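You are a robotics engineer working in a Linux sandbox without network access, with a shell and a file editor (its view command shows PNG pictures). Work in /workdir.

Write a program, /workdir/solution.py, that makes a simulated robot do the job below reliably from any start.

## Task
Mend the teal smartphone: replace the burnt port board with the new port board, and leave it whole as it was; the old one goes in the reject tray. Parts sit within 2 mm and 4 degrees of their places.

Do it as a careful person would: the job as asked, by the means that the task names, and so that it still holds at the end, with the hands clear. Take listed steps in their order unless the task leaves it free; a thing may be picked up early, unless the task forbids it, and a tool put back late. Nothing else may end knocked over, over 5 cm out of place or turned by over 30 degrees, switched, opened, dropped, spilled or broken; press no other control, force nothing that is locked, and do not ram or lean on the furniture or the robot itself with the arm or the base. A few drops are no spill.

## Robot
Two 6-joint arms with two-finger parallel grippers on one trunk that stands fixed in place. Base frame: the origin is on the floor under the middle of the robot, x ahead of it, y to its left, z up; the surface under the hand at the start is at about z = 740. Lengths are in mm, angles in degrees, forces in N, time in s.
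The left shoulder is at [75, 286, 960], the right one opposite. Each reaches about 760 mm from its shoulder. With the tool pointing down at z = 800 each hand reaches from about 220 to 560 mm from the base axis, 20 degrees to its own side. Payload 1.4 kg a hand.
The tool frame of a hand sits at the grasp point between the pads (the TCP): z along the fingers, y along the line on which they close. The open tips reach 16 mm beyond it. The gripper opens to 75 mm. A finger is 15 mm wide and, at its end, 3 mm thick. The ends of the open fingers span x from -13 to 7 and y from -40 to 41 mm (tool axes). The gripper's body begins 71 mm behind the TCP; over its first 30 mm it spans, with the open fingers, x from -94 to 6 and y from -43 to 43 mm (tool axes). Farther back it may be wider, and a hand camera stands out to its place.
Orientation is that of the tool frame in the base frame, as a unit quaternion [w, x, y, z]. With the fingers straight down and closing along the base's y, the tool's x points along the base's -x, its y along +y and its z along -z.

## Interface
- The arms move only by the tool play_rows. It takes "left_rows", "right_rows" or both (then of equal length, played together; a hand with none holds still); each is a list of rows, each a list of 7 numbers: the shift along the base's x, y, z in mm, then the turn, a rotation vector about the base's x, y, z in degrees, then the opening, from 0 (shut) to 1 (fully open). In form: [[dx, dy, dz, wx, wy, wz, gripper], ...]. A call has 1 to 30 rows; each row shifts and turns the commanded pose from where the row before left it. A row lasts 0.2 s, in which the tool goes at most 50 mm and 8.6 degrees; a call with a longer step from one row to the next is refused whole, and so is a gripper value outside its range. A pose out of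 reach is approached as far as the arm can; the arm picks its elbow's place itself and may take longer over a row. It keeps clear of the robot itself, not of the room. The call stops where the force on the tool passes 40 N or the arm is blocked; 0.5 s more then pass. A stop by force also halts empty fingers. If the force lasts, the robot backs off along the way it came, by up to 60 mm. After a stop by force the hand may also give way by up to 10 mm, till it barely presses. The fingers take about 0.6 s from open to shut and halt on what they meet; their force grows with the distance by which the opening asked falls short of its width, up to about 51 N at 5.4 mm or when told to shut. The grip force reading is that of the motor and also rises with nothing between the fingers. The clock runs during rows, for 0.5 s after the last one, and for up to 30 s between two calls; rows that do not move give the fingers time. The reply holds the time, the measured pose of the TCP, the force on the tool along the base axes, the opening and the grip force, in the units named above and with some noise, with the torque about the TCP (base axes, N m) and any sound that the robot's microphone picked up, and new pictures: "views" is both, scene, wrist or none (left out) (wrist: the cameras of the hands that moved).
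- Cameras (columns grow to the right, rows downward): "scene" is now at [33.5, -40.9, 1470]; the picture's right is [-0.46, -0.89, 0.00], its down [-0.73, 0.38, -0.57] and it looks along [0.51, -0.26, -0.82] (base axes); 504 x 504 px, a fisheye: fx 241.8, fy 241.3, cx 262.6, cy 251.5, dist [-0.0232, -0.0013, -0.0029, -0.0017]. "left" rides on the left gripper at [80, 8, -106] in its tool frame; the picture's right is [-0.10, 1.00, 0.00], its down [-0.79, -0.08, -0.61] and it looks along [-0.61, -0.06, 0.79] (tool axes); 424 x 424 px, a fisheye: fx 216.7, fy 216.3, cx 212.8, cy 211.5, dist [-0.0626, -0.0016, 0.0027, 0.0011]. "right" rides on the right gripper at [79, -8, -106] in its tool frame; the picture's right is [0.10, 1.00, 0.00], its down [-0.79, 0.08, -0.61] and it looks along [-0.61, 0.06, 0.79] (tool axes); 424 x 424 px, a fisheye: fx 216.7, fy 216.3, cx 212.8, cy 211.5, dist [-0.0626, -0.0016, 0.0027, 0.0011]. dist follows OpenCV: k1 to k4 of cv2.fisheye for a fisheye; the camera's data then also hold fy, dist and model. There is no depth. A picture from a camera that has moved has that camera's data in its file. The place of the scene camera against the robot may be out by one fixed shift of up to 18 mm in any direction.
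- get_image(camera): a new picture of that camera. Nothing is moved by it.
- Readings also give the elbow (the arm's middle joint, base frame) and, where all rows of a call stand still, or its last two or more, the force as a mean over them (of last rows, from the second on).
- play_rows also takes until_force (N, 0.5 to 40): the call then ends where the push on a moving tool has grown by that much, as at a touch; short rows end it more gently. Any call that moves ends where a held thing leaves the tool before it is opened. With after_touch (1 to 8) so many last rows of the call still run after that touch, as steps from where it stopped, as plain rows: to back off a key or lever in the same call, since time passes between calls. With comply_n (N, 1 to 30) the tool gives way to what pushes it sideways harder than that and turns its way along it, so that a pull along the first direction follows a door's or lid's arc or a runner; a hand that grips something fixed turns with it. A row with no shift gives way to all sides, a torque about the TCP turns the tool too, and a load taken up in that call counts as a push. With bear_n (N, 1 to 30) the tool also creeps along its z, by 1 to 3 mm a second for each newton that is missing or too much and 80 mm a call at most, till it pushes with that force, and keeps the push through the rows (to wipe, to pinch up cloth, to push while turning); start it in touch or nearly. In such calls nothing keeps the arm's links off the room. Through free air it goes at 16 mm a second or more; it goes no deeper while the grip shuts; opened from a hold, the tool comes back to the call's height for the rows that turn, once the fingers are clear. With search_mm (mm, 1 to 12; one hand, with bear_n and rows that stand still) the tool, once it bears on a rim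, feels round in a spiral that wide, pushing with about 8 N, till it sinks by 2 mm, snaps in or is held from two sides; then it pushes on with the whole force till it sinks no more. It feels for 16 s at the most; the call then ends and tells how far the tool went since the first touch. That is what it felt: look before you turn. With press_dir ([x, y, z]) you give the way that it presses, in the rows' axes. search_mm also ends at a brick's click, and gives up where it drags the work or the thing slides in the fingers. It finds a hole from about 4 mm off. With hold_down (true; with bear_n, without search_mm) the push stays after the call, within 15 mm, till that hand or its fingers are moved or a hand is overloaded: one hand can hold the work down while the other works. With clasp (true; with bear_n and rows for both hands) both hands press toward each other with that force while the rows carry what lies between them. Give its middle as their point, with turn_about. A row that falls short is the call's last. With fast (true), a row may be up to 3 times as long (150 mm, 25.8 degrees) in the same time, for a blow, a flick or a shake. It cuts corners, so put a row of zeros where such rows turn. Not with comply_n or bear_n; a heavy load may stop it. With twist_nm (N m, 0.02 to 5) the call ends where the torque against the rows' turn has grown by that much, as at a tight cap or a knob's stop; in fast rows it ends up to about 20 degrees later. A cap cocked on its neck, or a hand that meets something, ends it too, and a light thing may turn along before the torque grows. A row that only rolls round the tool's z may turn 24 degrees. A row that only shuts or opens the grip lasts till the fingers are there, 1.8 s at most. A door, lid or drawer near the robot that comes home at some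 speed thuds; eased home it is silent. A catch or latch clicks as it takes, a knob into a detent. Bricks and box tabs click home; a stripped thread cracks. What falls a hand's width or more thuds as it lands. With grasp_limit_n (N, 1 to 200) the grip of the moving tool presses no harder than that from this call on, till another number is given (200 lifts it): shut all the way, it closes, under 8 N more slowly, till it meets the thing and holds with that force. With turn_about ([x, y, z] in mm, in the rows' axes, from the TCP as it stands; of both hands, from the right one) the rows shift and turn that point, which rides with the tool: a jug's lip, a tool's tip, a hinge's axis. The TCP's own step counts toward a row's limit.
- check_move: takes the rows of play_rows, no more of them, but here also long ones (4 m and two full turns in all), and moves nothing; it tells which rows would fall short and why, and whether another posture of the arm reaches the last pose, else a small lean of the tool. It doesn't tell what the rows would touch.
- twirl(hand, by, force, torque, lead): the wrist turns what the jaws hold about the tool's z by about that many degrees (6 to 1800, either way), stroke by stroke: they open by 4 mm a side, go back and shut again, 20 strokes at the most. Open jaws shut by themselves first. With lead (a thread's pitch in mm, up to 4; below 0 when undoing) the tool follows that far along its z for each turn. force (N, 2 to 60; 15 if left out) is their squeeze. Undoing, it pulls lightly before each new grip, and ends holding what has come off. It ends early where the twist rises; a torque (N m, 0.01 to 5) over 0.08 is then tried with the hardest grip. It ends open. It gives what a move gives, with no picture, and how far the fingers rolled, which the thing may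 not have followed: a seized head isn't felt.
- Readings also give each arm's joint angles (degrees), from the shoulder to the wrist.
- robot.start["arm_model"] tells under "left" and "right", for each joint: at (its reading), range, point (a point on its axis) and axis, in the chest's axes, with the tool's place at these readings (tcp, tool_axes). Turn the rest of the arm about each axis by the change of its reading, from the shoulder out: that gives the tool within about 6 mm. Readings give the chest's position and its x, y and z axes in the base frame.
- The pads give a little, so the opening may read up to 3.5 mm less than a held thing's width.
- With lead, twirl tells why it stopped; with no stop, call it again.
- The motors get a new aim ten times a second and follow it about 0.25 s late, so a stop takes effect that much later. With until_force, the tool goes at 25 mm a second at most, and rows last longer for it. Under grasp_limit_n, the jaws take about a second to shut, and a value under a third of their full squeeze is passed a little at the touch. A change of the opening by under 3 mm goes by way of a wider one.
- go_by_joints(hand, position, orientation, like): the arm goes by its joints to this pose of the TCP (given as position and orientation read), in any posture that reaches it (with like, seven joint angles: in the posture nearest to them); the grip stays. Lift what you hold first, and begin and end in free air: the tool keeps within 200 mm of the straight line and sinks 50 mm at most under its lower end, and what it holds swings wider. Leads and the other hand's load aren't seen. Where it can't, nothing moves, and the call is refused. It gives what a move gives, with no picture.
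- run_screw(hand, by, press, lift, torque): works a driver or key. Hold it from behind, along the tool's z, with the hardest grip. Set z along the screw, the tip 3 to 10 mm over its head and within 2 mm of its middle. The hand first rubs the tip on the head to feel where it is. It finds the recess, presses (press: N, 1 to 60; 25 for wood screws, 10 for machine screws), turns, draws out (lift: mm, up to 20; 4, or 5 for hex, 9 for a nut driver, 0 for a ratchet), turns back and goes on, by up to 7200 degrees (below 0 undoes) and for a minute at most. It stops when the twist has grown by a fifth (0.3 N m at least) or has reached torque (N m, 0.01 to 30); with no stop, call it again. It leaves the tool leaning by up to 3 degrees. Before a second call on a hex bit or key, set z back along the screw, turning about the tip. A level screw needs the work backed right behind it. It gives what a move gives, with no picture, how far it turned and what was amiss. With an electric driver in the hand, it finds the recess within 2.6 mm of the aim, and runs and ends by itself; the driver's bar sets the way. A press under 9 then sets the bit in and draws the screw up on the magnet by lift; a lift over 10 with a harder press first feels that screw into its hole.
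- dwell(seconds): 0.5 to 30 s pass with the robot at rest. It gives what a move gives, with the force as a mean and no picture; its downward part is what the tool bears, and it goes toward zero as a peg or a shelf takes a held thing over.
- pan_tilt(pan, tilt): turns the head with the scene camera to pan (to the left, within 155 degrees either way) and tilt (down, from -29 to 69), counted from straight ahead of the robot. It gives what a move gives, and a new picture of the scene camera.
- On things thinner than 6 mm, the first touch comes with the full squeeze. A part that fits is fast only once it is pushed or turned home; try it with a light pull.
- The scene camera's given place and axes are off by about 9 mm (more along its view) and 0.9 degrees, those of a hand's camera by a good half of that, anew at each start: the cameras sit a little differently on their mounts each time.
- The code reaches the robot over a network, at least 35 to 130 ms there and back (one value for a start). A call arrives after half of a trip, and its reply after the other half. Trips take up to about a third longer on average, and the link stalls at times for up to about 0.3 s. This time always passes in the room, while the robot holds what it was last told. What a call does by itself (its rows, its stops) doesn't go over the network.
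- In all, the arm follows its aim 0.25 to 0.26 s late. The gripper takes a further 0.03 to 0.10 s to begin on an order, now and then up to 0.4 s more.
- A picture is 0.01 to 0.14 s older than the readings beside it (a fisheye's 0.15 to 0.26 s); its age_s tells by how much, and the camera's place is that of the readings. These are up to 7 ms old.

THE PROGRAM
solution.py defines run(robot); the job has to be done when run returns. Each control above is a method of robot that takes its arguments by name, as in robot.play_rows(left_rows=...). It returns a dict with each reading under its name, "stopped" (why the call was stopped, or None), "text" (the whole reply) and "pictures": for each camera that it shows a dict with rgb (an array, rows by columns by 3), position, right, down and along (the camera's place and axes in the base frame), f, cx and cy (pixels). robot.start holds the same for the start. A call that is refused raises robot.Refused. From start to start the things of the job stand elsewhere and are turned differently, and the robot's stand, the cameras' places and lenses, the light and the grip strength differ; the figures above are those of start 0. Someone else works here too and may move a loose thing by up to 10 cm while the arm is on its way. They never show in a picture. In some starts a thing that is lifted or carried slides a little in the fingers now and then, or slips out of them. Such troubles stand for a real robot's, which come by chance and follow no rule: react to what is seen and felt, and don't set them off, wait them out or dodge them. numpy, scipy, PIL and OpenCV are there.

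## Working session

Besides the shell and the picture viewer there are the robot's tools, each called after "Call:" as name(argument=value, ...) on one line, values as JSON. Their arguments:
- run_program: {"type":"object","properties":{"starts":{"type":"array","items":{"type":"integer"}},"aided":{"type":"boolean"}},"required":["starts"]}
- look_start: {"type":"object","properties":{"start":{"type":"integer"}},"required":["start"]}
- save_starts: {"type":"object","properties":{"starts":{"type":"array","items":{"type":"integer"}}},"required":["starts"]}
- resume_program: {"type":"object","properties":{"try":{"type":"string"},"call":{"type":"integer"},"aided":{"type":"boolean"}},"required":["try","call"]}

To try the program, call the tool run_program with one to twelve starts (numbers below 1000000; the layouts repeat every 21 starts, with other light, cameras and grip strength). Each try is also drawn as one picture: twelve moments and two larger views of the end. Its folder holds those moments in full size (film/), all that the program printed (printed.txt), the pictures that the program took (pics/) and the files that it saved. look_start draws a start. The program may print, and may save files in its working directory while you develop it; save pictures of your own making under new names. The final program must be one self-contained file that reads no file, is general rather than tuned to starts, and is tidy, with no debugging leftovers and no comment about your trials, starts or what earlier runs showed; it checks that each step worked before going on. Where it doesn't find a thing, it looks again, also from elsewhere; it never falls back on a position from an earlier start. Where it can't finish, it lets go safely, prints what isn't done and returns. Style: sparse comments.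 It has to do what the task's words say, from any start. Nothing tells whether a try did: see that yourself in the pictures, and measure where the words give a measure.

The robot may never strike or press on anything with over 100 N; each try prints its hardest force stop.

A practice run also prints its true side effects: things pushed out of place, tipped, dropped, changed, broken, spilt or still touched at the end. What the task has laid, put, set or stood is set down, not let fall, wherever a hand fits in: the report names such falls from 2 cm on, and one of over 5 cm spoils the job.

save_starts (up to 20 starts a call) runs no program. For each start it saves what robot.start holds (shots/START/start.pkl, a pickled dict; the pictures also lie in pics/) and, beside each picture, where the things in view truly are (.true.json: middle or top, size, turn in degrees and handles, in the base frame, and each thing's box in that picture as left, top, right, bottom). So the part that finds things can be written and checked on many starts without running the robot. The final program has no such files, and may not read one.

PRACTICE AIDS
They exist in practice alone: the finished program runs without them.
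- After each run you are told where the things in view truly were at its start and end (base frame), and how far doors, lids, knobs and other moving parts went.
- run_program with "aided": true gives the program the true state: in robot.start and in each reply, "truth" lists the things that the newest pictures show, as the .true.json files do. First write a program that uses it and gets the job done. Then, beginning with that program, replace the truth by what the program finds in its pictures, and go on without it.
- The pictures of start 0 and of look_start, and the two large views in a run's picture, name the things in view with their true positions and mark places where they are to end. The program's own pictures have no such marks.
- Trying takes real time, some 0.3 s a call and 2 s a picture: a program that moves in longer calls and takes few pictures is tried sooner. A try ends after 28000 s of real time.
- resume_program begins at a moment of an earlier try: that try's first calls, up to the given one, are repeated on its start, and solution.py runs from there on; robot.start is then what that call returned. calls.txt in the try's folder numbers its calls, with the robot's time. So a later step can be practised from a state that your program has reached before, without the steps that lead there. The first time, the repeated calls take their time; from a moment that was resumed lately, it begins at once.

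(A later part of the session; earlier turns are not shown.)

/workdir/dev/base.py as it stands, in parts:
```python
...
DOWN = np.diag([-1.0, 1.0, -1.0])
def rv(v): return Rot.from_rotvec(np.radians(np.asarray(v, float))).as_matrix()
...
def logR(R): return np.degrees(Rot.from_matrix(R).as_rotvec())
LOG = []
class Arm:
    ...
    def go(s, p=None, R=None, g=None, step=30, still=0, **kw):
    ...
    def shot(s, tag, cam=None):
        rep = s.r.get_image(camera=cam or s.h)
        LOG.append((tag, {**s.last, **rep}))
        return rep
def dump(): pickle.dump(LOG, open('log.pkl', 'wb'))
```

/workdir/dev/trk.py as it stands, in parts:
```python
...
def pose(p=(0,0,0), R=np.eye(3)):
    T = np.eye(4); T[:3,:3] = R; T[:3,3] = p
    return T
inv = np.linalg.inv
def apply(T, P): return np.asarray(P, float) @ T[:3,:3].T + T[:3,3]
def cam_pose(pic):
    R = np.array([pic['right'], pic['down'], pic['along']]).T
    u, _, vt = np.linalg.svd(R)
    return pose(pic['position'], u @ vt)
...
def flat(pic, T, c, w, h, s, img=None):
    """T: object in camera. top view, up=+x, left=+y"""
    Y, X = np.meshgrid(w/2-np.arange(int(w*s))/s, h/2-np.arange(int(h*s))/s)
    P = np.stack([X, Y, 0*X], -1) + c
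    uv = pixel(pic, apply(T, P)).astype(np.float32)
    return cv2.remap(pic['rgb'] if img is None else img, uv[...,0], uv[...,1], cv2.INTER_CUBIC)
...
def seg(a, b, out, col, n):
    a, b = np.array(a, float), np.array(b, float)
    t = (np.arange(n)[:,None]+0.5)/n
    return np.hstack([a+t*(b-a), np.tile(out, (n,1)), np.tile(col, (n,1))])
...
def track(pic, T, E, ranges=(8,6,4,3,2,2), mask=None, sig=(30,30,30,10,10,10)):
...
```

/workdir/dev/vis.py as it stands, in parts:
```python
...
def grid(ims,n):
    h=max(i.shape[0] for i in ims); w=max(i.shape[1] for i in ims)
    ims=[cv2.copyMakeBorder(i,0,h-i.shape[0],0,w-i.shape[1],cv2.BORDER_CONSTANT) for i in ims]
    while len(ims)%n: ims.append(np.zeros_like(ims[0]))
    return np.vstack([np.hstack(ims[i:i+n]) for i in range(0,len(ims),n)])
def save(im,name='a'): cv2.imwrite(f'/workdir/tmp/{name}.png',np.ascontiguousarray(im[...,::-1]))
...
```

View /workdir/tmp/a.png

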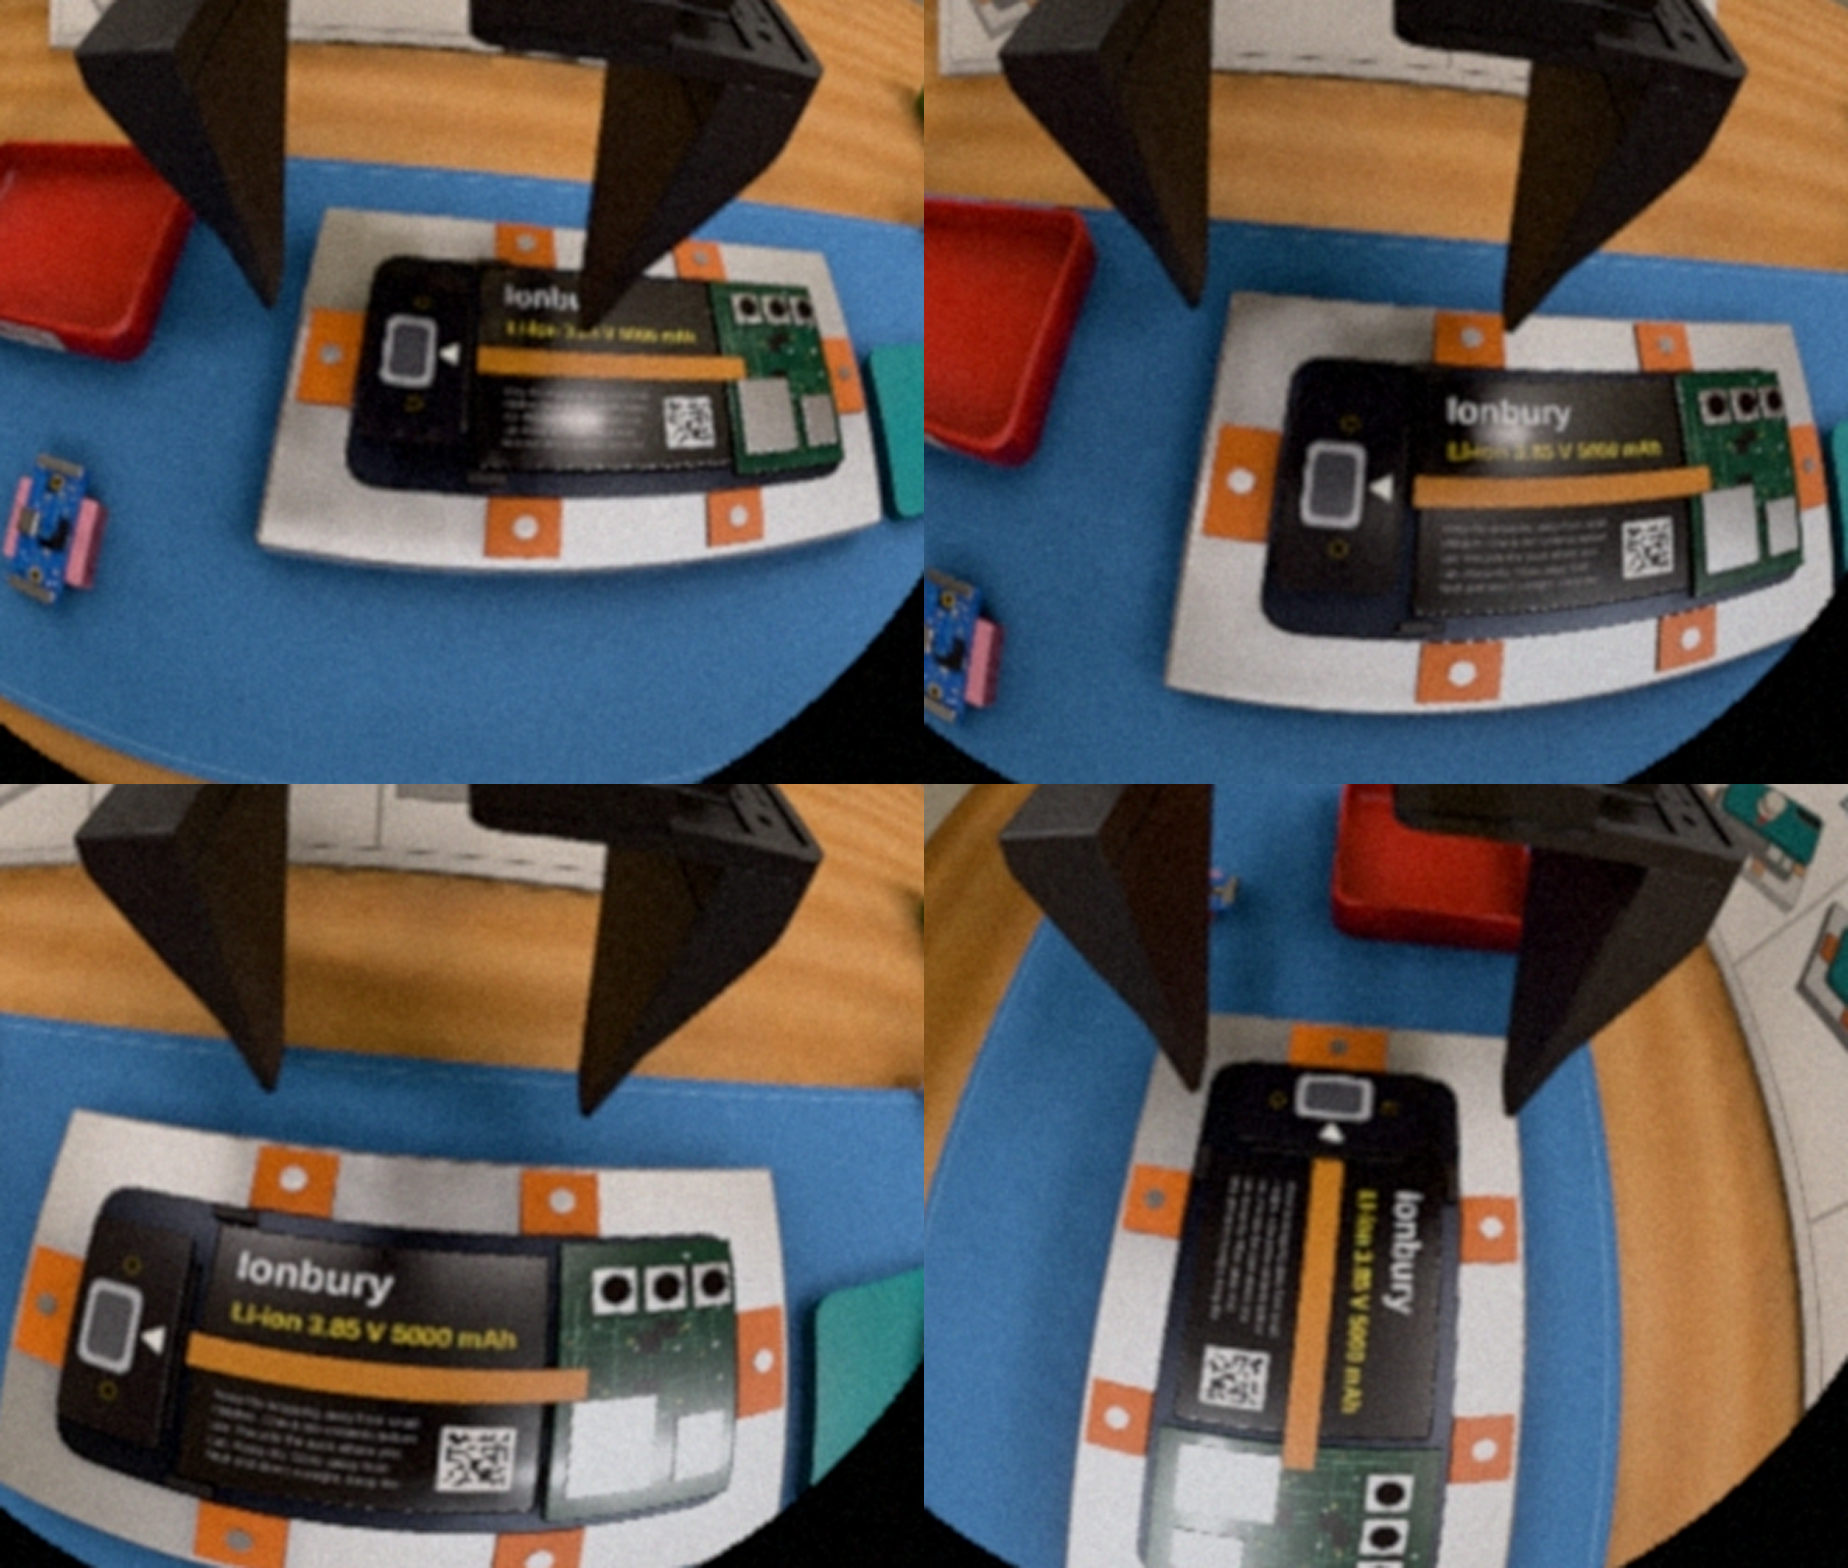

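```bash
cd /workdir; cat > dev/mod.py <<'E'
from ba import *
Wh=[1,0,0]; Or=[0.3,-.2,-1]; Te=[-1,0.2,0.2]
HP=dict(zp=763.2,hx=57.2,hy=99.4,zc=765.7,yc=32,wc=9.95,xo=54.1,yo=95.6,we=15)
def holder(q,cam):
    E=[];ok=[]
    def add(e,v=True): E.append(e); ok.append(np.broadcast_to(v,len(e)))
    z=q['zp']; hx,hy=q['hx'],q['hy']
    for s in (1,-1):
        add(seg([s*hx,-98,z],[s*hx,98,z],[s,0,0],Wh,50), s*cam[0]<hx+20)
        add(seg([-55,s*hy,z],[55,s*hy,z],[0,s,0],Wh,30), s*cam[1]<hy+20)
        zc=q['zc']
        for y in (q['yc'],-q['yc']):
            add(seg([s*q['xo'],y-8,zc],[s*q['xo'],y+8,zc],[s,0,0],Or,6))
            for u in (1,-1): add(seg([s*47,y+u*q['wc'],zc],[s*53,y+u*q['wc'],zc],[0,u,0],Or,4))
        add(seg([-13,s*q['yo'],zc],[13,s*q['yo'],zc],[0,s,0],Or,8))
        for u in (1,-1): add(seg([u*q['we'],s*88,zc],[u*q['we'],s*95,zc],[u,0,0],Or,4))
    return np.vstack(E),np.concatenate(ok)
def hold_pose(p,c):
    T=inv(cam_pose(p))@pose(c)
    E,ok=holder(HP,inv(T)[:3,3])
    T,g,info=track(p,T,E[ok],(12,10,8,6,4,3,2))
    return T,g
def q2R(q): return Rot.from_quat([q[1], q[2], q[3], q[0]]).as_matrix()
E
cat > dev/v2.py <<'E'
import sys; sys.path.insert(0,'dev')
from mod import *
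from vis import grid, save, up
import pickle
L=pickle.load(open('runs/005_start5/log.pkl','rb'))
P=[r['pictures']['right'] for t,r in L if t in('in',)]
ims=[]
for i,p in enumerate(P):
    T,g=hold_pose(p,[401,-120,-6] if i<5 else [410,-114,-7]); print(g)
    if i in (1,2,3,4,6,7,8,5):
        im=flat(p,T,[0,60,774],60,90,8)
        ims.append(np.clip(255*(im/255.)**0.5*1.5-40,0,255).astype(np.uint8))
save(grid(ims,4))
E
python3 dev/v2.py
cat > dev/kin.py <<'E'
from mod import *
class Kin:
    def __init__(s, start, hand):
        m=start['arm_model'][hand]; s.use=[0,1,3,4,5,6]
        base=np.array(start['chest position'])
        s.at=np.array(m['at'])[s.use]; s.pt=np.array(m['point'])[s.use]+base; s.ax=np.array(m['axis'])[s.use]
        s.ax/=np.linalg.norm(s.ax,axis=1,keepdims=True)
        s.lim=np.array(m['range'])[s.use]
        u,_,vt=np.linalg.svd(np.array(m['tool_axes']).T)
        s.T0=pose(np.array(m['tcp'])+base,u@vt)
    def fk(s,q,jac=False):
        T=np.eye(4); A=[];P=[]
        for a,p,d in zip(s.ax,s.pt,q-s.at):
            A.append(T[:3,:3]@a); P.append(apply(T,p))
            R=rv(a*d); T=T@pose(p-R@p,R)
        T=T@s.T0
        if not jac: return T
        return T,np.vstack([np.radians(np.cross(A,T[:3,3]-np.array(P))).T,np.array(A).T])
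    def ik(s,T,q):
        q=np.array(q,float)
        for _ in range(20):
            C,J=s.fk(q,True); e=np.r_[T[:3,3]-C[:3,3],logR(T[:3,:3]@C[:3,:3].T)]
            d=np.linalg.solve(J.T@J+1e-4*np.eye(6),J.T@e); q+=d/max(1,np.abs(d).max()/15)
            if np.abs(e).max()<1e-3: break
        return q
E
cat > dev/v3.py <<'E'
import sys; sys.path.insert(0,'dev')
from kin import *
import pickle
np.set_printoptions(linewidth=200,suppress=True,precision=2)
L=pickle.load(open('runs/005_start5/log.pkl','rb'))
K=Kin(pickle.load(open('shots/5/start.pkl','rb')),'right')
for t,r in L[1:]:
    if 'cmd' not in r: continue
    Tm=pose(r['right_position'],q2R(r['right_orientation'])); qr=np.array(r['right_joint angles'])[K.use]
    qm=K.ik(Tm,qr); qc=K.ik(pose(*r['cmd']),qr)
    if t=='play' and r['clock']>61: print(r['cmd'][0],'qc',qc,'err',qm-qc,'ik-read',qm-qr)
E
python3 dev/v3.py
```

```text
0.9797979797979798
0.8790322580645161
0.7943548387096774
0.5645161290322581
0.6532258064516129
0.8024193548387096
0.7016129032258065
0.5524193548387096
0.4717741935483871
[405. -55. 830.] qc [ 39.95  45.69  75.15  59.15  90.   -50.05] err [ 0.02  1.69 -1.68  0.8  -0.16  0.5 ] ik-read [-0.03 -0.01  0.07 -0.05  0.04  0.06]
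[407. -55. 830.] qc [ 39.79  46.06  74.5   59.44  90.   -50.21] err [ 0.16  1.3  -0.99  0.51 -0.16  0.56] ik-read [ 0.05 -0.04  0.11 -0.05  0.04  0.05]
[409. -55. 830.] qc [ 39.63  46.43  73.84  59.73  90.   -50.37] err [ 0.24  0.93 -0.32  0.2  -0.16  0.64] ik-read [-0.03 -0.04  0.12 -0.17  0.04 -0.03]
[411. -55. 830.] qc [ 39.47  46.8   73.18  60.02  90.   -50.53] err [ 0.27  0.55  0.31 -0.03 -0.16  0.67] ik-read [ 0.03 -0.06  0.08 -0.11  0.04  0.04]
[413. -55. 830.] qc [ 39.31  47.17  72.5   60.32  90.   -50.69] err [ 0.3   0.29  0.09  0.09 -0.19  0.71] ik-read [ 0.01  0.07 -0.1   0.01  0.01  0.02]
[415. -55. 830.] qc [ 39.15  47.55  71.82  60.62  90.   -50.85] err [ 0.26 -0.13  0.05 -0.01 -0.24  0.67] ik-read [ 0.01 -0.08  0.06  0.01 -0.04  0.01]
[413. -55. 830.] qc [ 39.31  47.17  72.5   60.32  90.   -50.69] err [ 0.17  0.28 -0.72  0.34 -0.12  0.58] ik-read [-0.02  0.05 -0.02  0.06  0.07  0.08]
[411. -55. 830.] qc [ 39.47  46.8   73.18  60.02  90.   -50.53] err [ 0.06  0.65 -0.7   0.42 -0.2   0.39] ik-read [ 0.03  0.04 -0.02 -0.06  0.   -0.04]
[409. -55. 830.] qc [ 39.63  46.43  73.84  59.73  90.   -50.37] err [ 0.05  0.89 -0.44  0.36 -0.16  0.21] ik-read [-0.02 -0.08  0.11 -0.11  0.04 -0.06]
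[407. -55. 830.] qc [ 39.79  46.06  74.5   59.44  90.   -50.21] err [-0.11  1.21 -0.69  0.64 -0.12  0.05] ik-read [-0.02 -0.03  0.01 -0.02  0.08 -0.06]
[405. -55. 830.] qc [ 39.95  45.69  75.15  59.15  90.   -50.05] err [-0.17  1.27 -0.74  0.63 -0.13 -0.01] ik-read [-0.01 -0.04  0.01 -0.12  0.07  0.05]
[403. -55. 830.] qc [ 40.12  45.33  75.79  58.87  90.   -49.88] err [-0.21  1.27 -0.69  0.58 -0.13 -0.05] ik-read [ 0.   -0.1   0.1  -0.05  0.07  0.07]
[401. -55. 830.] qc [ 40.28  44.98  76.43  58.59  90.   -49.72] err [-0.14  1.3  -0.7   0.57 -0.25 -0.15] ik-read [-0.06 -0.02  0.13 -0.14 -0.05 -0.06]
[399. -55. 830.] qc [ 40.45  44.62  77.06  58.32  90.   -49.55] err [-0.17  1.38 -0.89  0.68 -0.13 -0.17] ik-read [ 0.08  0.    0.06 -0.11  0.07 -0.02]
[397. -55. 830.] qc [ 40.61  44.27  77.68  58.05  90.   -49.38] err [-0.11  1.42 -1.05  0.79 -0.14 -0.11] ik-read [ 0.01 -0.01  0.02  0.04  0.06  0.01]
[395. -55. 830.] qc [ 40.78  43.92  78.29  57.78  90.   -49.22] err [-0.23  1.27 -0.83  0.72 -0.14 -0.23] ik-read [ 0.05 -0.11  0.06 -0.    0.06  0.05]
[397. -55. 830.] qc [ 40.61  44.27  77.68  58.05  90.   -49.38] err [-0.05  0.91 -0.18  0.44 -0.14 -0.06] ik-read [ 0.06 -0.12  0.09 -0.12  0.06  0.06]
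[399. -55. 830.] qc [ 40.45  44.62  77.06  58.32  90.   -49.55] err [-0.01  0.69 -0.03  0.27 -0.16  0.15] ik-read [ 0.03  0.01 -0.08 -0.01  0.04  0.1 ]
[401. -55. 830.] qc [ 40.28  44.98  76.43  58.59  90.   -49.72] err [ 0.09  0.36  0.26  0.08 -0.17  0.25] ik-read [-0.03  0.03 -0.11  0.07  0.03  0.03]
[403. -55. 830.] qc [ 40.12  45.33  75.79  58.87  90.   -49.88] err [ 0.18 -0.05  0.56 -0.15 -0.2   0.34] ik-read [-0.   -0.02  0.05  0.02 -0.   -0.04]
[405. -55. 830.] qc [ 39.95  45.69  75.15  59.15  90.   -50.05] err [ 0.22 -0.35  0.58 -0.32 -0.24  0.55] ik-read [-0.03 -0.06  0.03  0.02 -0.04 -0.  ]
[407. -55. 830.] qc [ 39.79  46.06  74.5   59.44  90.   -50.21] err [ 0.35 -0.53  0.25 -0.17 -0.15  0.68] ik-read [ 0.04 -0.07  0.05 -0.14  0.05  0.07]
[409. -55. 830.] qc [ 39.63  46.43  73.84  59.73  90.   -50.37] err [ 0.3  -0.16 -0.35  0.29 -0.13  0.71] ik-read [ 0.03  0.06 -0.11  0.12  0.07  0.04]
[411. -55. 830.] qc [ 39.47  46.8   73.18  60.02  90.   -50.53] err [ 0.3  -0.1  -0.43  0.31 -0.13  0.7 ] ik-read [-0.04 -0.   -0.06  0.13  0.07  0.07]
[413. -55. 830.] qc [ 39.31  47.17  72.5   60.32  90.   -50.69] err [ 0.41 -0.1  -0.41  0.29 -0.13  0.82] ik-read [ 0.02  0.18 -0.31  0.21  0.06  0.02]
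[415. -55. 830.] qc [ 39.15  47.55  71.82  60.62  90.   -50.85] err [ 0.47 -0.37 -0.2   0.13 -0.16  0.87] ik-read [ 0.01 -0.12  0.21 -0.15  0.04  0.02]
[413. -55. 830.] qc [ 39.31  47.17  72.5   60.32  90.   -50.69] err [ 0.35  0.06 -0.98  0.47 -0.16  0.68] ik-read [ 0.06 -0.07  0.12 -0.01  0.04 -0.02]
[411. -55. 830.] qc [ 39.47  46.8   73.18  60.02  90.   -50.53] err [ 0.19  0.36 -0.55  0.44 -0.09  0.51] ik-read [ 0.06 -0.05  0.12 -0.14  0.11 -0.02]
[409. -55. 830.] qc [ 39.63  46.43  73.84  59.73  90.   -50.37] err [ 0.09  0.84 -1.25  0.78 -0.2   0.41] ik-read [ 0.01  0.06 -0.11  0.1   0.    0.04]
[407. -55. 830.] qc [ 39.79  46.06  74.5   59.44  90.   -50.21] err [ 0.02  1.18 -1.19  0.83 -0.16  0.19] ik-read [ 0.01  0.04  0.01 -0.04  0.04 -0.02]
[405. -55. 830.] qc [ 39.95  45.69  75.15  59.15  90.   -50.05] err [-0.1   1.46 -1.04  0.76 -0.24  0.06] ik-read [-0.05 -0.05  0.01  0.01 -0.04  0.01]
[405. -53. 830.] qc [ 40.15  46.    74.61  59.39  90.   -49.85] err [-0.27  1.13 -0.46  0.5  -0.24 -0.11] ik-read [-0.02 -0.07  0.05 -0.01 -0.04  0.04]
[405. -51. 830.] qc [ 40.34  46.31  74.05  59.63  90.   -49.66] err [-0.28  0.94 -0.21  0.33 -0.26 -0.12] ik-read [-0.04  0.04 -0.05  0.06 -0.06  0.02]
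[405. -49. 830.] qc [ 40.53  46.62  73.5   59.88  90.   -49.47] err [-0.29  0.61  0.03  0.18 -0.16 -0.13] ik-read [ 0.04  0.03 -0.08  0.06  0.04  0.1 ]
[405. -47. 830.] qc [ 40.72  46.93  72.93  60.13  90.   -49.28] err [-0.3   0.26  0.17  0.04 -0.19 -0.3 ] ik-read [ 0.02 -0.    0.    0.07  0.01 -0.08]
[405. -45. 830.] qc [ 40.91  47.25  72.36  60.38  90.   -49.08] err [-0.21 -0.05  0.23 -0.06 -0.11 -0.21] ik-read [ 0.01  0.    0.09 -0.08  0.09  0.01]
[405. -47. 830.] qc [ 40.72  46.93  72.93  60.13  90.   -49.28] err [-0.07  0.26 -0.38  0.13 -0.11  0.01] ik-read [ 0.05 -0.01  0.05 -0.04  0.09  0.03]
[405. -49. 830.] qc [ 40.53  46.62  73.5   59.88  90.   -49.47] err [ 0.02  0.56 -0.83  0.4  -0.22  0.1 ] ik-read [-0.05 -0.02 -0.03 -0.02 -0.02 -0.07]
[405. -51. 830.] qc [ 40.34  46.31  74.05  59.63  90.   -49.66] err [ 0.11  0.93 -0.87  0.64 -0.17  0.27] ik-read [-0.05  0.03 -0.11  0.08  0.02 -0.09]
[405. -53. 830.] qc [ 40.15  46.    74.61  59.39  90.   -49.85] err [ 0.23  1.17 -0.65  0.65 -0.25  0.55] ik-read [-0.03  0.07 -0.14  0.04 -0.05  0.09]
[405. -55. 830.] qc [ 39.95  45.69  75.15  59.15  90.   -50.05] err [ 0.32  1.12 -0.39  0.44 -0.25  0.64] ik-read [-0.03  0.01  0.06 -0.01 -0.05 -0.  ]
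[405. -57. 830.] qc [ 39.76  45.39  75.69  58.91  90.   -50.24] err [ 0.4   1.15 -0.19  0.2  -0.13  0.72] ik-read [ 0.05 -0.06  0.1  -0.09  0.06 -0.02]
[405. -59. 830.] qc [ 39.56  45.09  76.22  58.68  90.   -50.44] err [ 0.33  1.07 -0.31  0.41 -0.24  0.73] ik-read [-0.02 -0.04  0.01 -0.01 -0.05 -0.01]
[405. -61. 830.] qc [ 39.36  44.8   76.75  58.45  90.   -50.64] err [ 0.5   1.24 -0.29  0.21 -0.13  0.9 ] ik-read [ 0.06 -0.06  0.16 -0.14  0.07  0.07]
[405. -63. 830.] qc [ 39.16  44.5   77.26  58.22  90.   -50.84] err [ 0.37  1.39 -0.61  0.39 -0.24  0.77] ik-read [-0.07 -0.01  0.05 -0.08 -0.04  0.03]
[405. -65. 830.] qc [ 38.96  44.21  77.78  58.    90.   -51.04] err [ 0.4   1.25 -0.47  0.38 -0.12  0.73] ik-read [ 0.07 -0.03  0.11 -0.12  0.08 -0.01]
[405. -63. 830.] qc [ 39.16  44.5   77.26  58.22  90.   -50.84] err [ 0.2   1.05 -0.09  0.32 -0.22  0.52] ik-read [-0.04  0.06 -0.02  0.05 -0.02 -0.02]
[405. -61. 830.] qc [ 39.36  44.8   76.75  58.45  90.   -50.64] err [ 0.06  0.69  0.42  0.06 -0.23  0.22] ik-read [-0.08 -0.01  0.07  0.02 -0.03 -0.12]
[405. -59. 830.] qc [ 39.56  45.09  76.22  58.68  90.   -50.44] err [-0.05  0.41  0.6  -0.08 -0.14  0.11] ik-read [ 0.01  0.01  0.02 -0.    0.06 -0.03]
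[405. -57. 830.] qc [ 39.76  45.39  75.69  58.91  90.   -50.24] err [-0.08  0.18  0.58 -0.27 -0.19  0.  ] ik-read [-0.02 -0.03  0.06 -0.06  0.01 -0.04]
[405. -55. 830.] qc [ 39.95  45.69  75.15  59.15  90.   -50.05] err [-0.13 -0.17  0.7  -0.41 -0.1   0.03] ik-read [ 0.02 -0.07  0.15 -0.16  0.1   0.08]
[405. -53. 830.] qc [ 40.15  46.    74.61  59.39  90.   -49.85] err [-0.15 -0.34  0.25 -0.01 -0.12  0.01] ik-read [-0.01  0.05 -0.14  0.08  0.08  0.06]
[405. -51. 830.] qc [ 40.34  46.31  74.05  59.63  90.   -49.66] err [-0.16 -0.53  0.35 -0.05 -0.13  0.01] ik-read [-0.02  0.18 -0.19  0.19  0.07  0.15]
[405. -49. 830.] qc [ 40.53  46.62  73.5   59.88  90.   -49.47] err [-0.25 -0.53  0.34 -0.25 -0.15 -0.09] ik-read [-0.02 -0.01  0.03 -0.07  0.05  0.05]
[405. -47. 830.] qc [ 40.72  46.93  72.93  60.13  90.   -49.28] err [-0.17 -0.69  0.69 -0.33 -0.14 -0.17] ik-read [ 0.06 -0.06  0.12 -0.1   0.06 -0.04]
[405. -45. 830.] qc [ 40.91  47.25  72.36  60.38  90.   -49.08] err [-0.32 -0.46  0.28 -0.15 -0.14 -0.16] ik-read [-0.   -0.01  0.03 -0.06  0.06  0.06]
[405. -47. 830.] qc [ 40.72  46.93  72.93  60.13  90.   -49.28] err [-0.12 -0.17 -0.26  0.09 -0.14 -0.12] ik-read [ 0.01 -0.03  0.07 -0.08  0.06  0.01]
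[405. -49. 830.] qc [ 40.53  46.62  73.5   59.88  90.   -49.47] err [-0.01  0.06 -0.68  0.17 -0.15  0.15] ik-read [ 0.02 -0.12  0.22 -0.15  0.05  0.09]
[405. -51. 830.] qc [ 40.34  46.31  74.05  59.63  90.   -49.66] err [-0.02  0.45 -0.7   0.49 -0.21  0.3 ] ik-read [ 0.02 -0.04 -0.04  0.02 -0.01  0.04]
[405. -53. 830.] qc [ 40.15  46.    74.61  59.39  90.   -49.85] err [ 0.12  0.68 -0.59  0.39 -0.19  0.45] ik-read [-0.03 -0.02  0.02 -0.12  0.01 -0.01]
[405. -55. 830.] qc [ 39.95  45.69  75.15  59.15  90.   -50.05] err [ 0.29  1.07 -0.98  0.73 -0.16  0.61] ik-read [-0.06  0.06 -0.03 -0.02  0.04 -0.04]
[405. -55. 832.] qc [ 39.95  45.55  74.93  59.51  90.   -50.05] err [ 0.28  1.13 -0.5   0.3  -0.15  0.6 ] ik-read [ 0.03 -0.02  0.03  0.01  0.04  0.05]
[405. -55. 834.] qc [ 39.95  45.41  74.71  59.88  90.   -50.05] err [ 0.22  1.32 -0.4   0.14 -0.26  0.54] ik-read [-0.03  0.02 -0.09  0.12 -0.06 -0.01]
[405. -55. 836.] qc [ 39.95  45.27  74.48  60.24  90.   -50.05] err [ 0.25  1.36 -0.05 -0.03 -0.24  0.57] ik-read [ 0.   -0.07  0.14 -0.09 -0.04  0.02]
[405. -55. 838.] qc [ 39.95  45.13  74.25  60.61  90.   -50.05] err [ 0.27  1.4  -0.08  0.07 -0.12  0.6 ] ik-read [ 0.02  0.04 -0.13  0.08  0.08  0.05]
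[405. -55. 840.] qc [ 39.95  45.    74.01  60.98  90.   -50.05] err [ 0.21  1.36  0.32 -0.17 -0.22  0.54] ik-read [-0.03 -0.03  0.13 -0.09 -0.02 -0.01]
[405. -55. 838.] qc [ 39.95  45.13  74.25  60.61  90.   -50.05] err [ 0.29  1.17  0.19  0.03 -0.12  0.61] ik-read [ 0.04 -0.1   0.24 -0.16  0.08  0.07]
[405. -55. 836.] qc [ 39.95  45.27  74.48  60.24  90.   -50.05] err [ 0.24  1.1  -0.15  0.33 -0.24  0.56] ik-read [-0.01 -0.03  0.03 -0.12 -0.04  0.01]
[405. -55. 834.] qc [ 39.95  45.41  74.71  59.88  90.   -50.05] err [ 0.24  0.96 -0.35  0.43 -0.14  0.56] ik-read [-0.01 -0.03  0.06 -0.09  0.05  0.01]
[405. -55. 832.] qc [ 39.95  45.55  74.93  59.51  90.   -50.05] err [ 0.26  0.83 -0.59  0.81 -0.15  0.59] ik-read [ 0.02 -0.02  0.04 -0.08  0.05  0.04]
[405. -55. 830.] qc [ 39.95  45.69  75.15  59.15  90.   -50.05] err [ 0.26  0.75 -0.91  0.98 -0.16  0.58] ik-read [ 0.01  0.05 -0.06  0.02  0.04  0.04]
[405. -55. 828.] qc [ 39.95  45.84  75.36  58.79  90.   -50.05] err [ 0.24  0.61 -1.07  0.71 -0.21  0.57] ik-read [-0.01  0.05 -0.01 -0.   -0.01  0.02]
[405. -55. 826.] qc [ 39.95  45.99  75.57  58.43  90.   -50.05] err [ 0.18  0.52 -1.23  0.84 -0.22  0.59] ik-read [-0.06  0.01 -0.05  0.07 -0.02  0.04]
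[405. -55. 824.] qc [ 39.95  46.14  75.78  58.07  90.   -50.05] err [ 0.21  0.35 -1.1   0.65 -0.12  0.54] ik-read [ 0.06 -0.01 -0.02  0.02  0.08 -0.01]
[405. -55. 822.] qc [ 39.95  46.3   75.98  57.72  90.   -50.05] err [ 0.19  0.19 -0.97  0.68 -0.12  0.6 ] ik-read [ 0.04 -0.01  0.01 -0.01  0.08  0.05]
[405. -55. 820.] qc [ 39.95  46.45  76.18  57.36  90.   -50.05] err [ 0.2   0.06 -0.76  0.6  -0.12  0.6 ] ik-read [ 0.05  0.01 -0.09  0.06  0.08  0.05]
[405. -55. 822.] qc [ 39.95  46.3   75.98  57.72  90.   -50.05] err [ 0.19  0.2  -0.55  0.25 -0.12  0.59] ik-read [ 0.04 -0.01 -0.07  0.07  0.08  0.04]
[405. -55. 824.] qc [ 39.95  46.14  75.78  58.07  90.   -50.05] err [ 0.2   0.36 -0.37  0.02 -0.11  0.61] ik-read [ 0.06 -0.   -0.09  0.09  0.09  0.06]
[405. -55. 826.] qc [ 39.95  45.99  75.57  58.43  90.   -50.05] err [ 0.18  0.49 -0.14 -0.23 -0.1   0.59] ik-read [ 0.03  0.08 -0.06  0.    0.09  0.04]
[405. -55. 828.] qc [ 39.95  45.84  75.36  58.79  90.   -50.05] err [ 0.21  0.62  0.1  -0.14 -0.07  0.62] ik-read [ 0.06  0.06 -0.03 -0.05  0.03  0.07]
[405. -55. 830.] qc [ 39.95  45.69  75.15  59.15  90.   -50.05] err [ 0.09  0.68  0.28 -0.13 -0.28  0.41] ik-read [-0.06 -0.03  0.13 -0.08 -0.18 -0.03]
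[405. -55. 832.] qc [ 39.95  45.55  74.93  59.51  90.   -50.05] err [ 0.1   0.83  0.25 -0.25 -0.28  0.43] ik-read [-0.04 -0.02  0.09 -0.04 -0.18 -0.12]
[405. -55. 834.] qc [ 39.95  45.41  74.71  59.88  90.   -50.05] err [ 0.12  1.06 -0.17  0.05 -0.15  0.44] ik-read [-0.03  0.06 -0.07  0.03 -0.05 -0.  ]
[405. -55. 836.] qc [ 39.95  45.27  74.48  60.24  90.   -50.05] err [ 0.16  1.08  0.07 -0.22 -0.15  0.49] ik-read [ 0.01 -0.05  0.15 -0.07 -0.05  0.04]
[405. -55. 838.] qc [ 39.95  45.13  74.25  60.61  90.   -50.05] err [ 0.14  1.22  0.06 -0.12 -0.13  0.46] ik-read [-0.01 -0.04  0.01 -0.11 -0.03  0.01]
[405. -55. 840.] qc [ 39.95  45.    74.01  60.98  90.   -50.05] err [ 0.23  1.37  0.11 -0.09 -0.12  0.56] ik-read [-0.01 -0.03  0.03 -0.02 -0.02  0.01]
[405. -55. 838.] qc [ 39.95  45.13  74.25  60.61  90.   -50.05] err [ 0.19  1.3  -0.23  0.32 -0.12  0.51] ik-read [ 0.04  0.03 -0.08  0.03 -0.02  0.07]
[405. -55. 836.] qc [ 39.95  45.27  74.48  60.24  90.   -50.05] err [ 0.16  1.1  -0.36  0.54 -0.12  0.49] ik-read [ 0.02 -0.03  0.02 -0.02 -0.03  0.04]
[405. -55. 834.] qc [ 39.95  45.41  74.71  59.88  90.   -50.05] err [ 0.21  0.9  -0.5   0.65 -0.14  0.53] ik-read [-0.04 -0.09  0.11 -0.08 -0.05 -0.01]
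[405. -55. 832.] qc [ 39.95  45.55  74.93  59.51  90.   -50.05] err [ 0.2   0.79 -0.78  0.69 -0.17  0.52] ik-read [ 0.05 -0.06 -0.05  0.01 -0.07 -0.03]
[405. -55. 830.] qc [ 39.95  45.69  75.15  59.15  90.   -50.05] err [ 0.15  0.66 -0.93  0.75 -0.19  0.47] ik-read [-0.   -0.05  0.02 -0.   -0.09  0.02]
```

View /workdir/tmp/a.png

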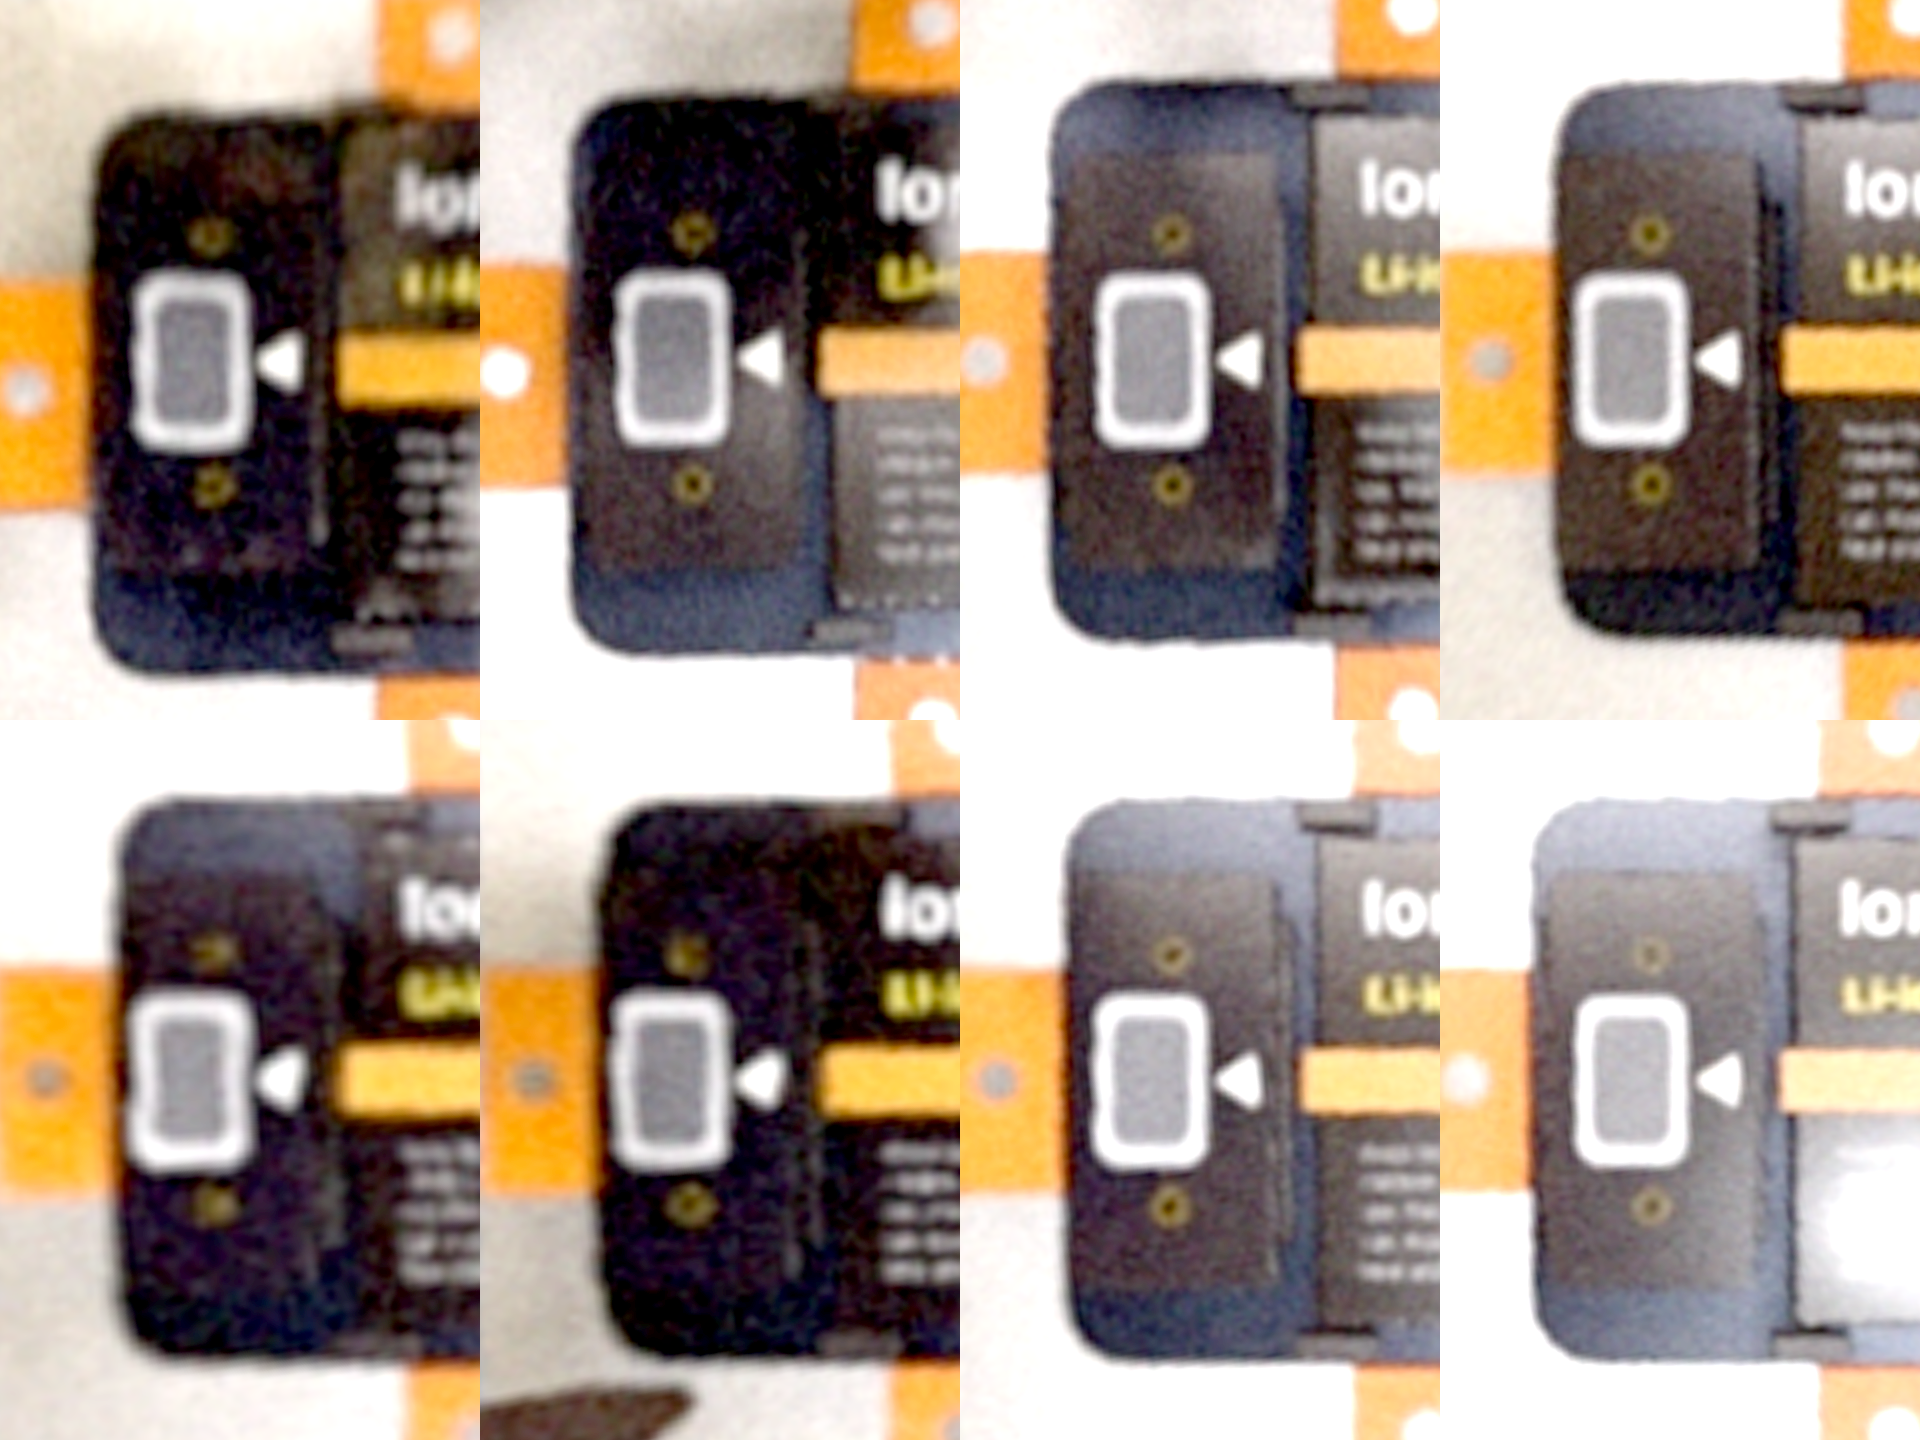

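```bash
cd /workdir; cat > dev/e3.py <<'E'
def run(robot):
    R, L = Arm(robot, 'right'), Arm(robot, 'left')
    L.go([280, 300, 1000])
    c=np.array([t['centre'] for t in robot.start['truth'] if t['name']=='phone holder'][0])*[1,1,0]
    LOG.append(('start',robot.start))
    R.go(c+[-70,-170,900], DOWN)
    R.go(c+[-70,-170,815], DOWN, still=2); R.shot('f')
    for g in (0.65,0.33,0.05):
        R.go(g=g,still=4); R.shot('f')
    R.go(c+[-20,-100,860], g=1)
    R.go(c+[0,0,850], still=3); R.shot('h')
    R.go(c+[-15,10,850], rv([0,0,45])@DOWN, still=3); R.shot('h')
    R.go(c+[-20,40,850], rv([0,0,90])@DOWN, still=3); R.shot('h')
    R.go(c+[-10,55,820], g=0.3, still=3); R.shot('h')
    R.go(c+[-10,55,765], step=8, still=3); R.shot('t')
    R.go(c+[-10,55,850])
    dump()
E
cat dev/base.py dev/e3.py > solution.py
```

```text
(no output)
```

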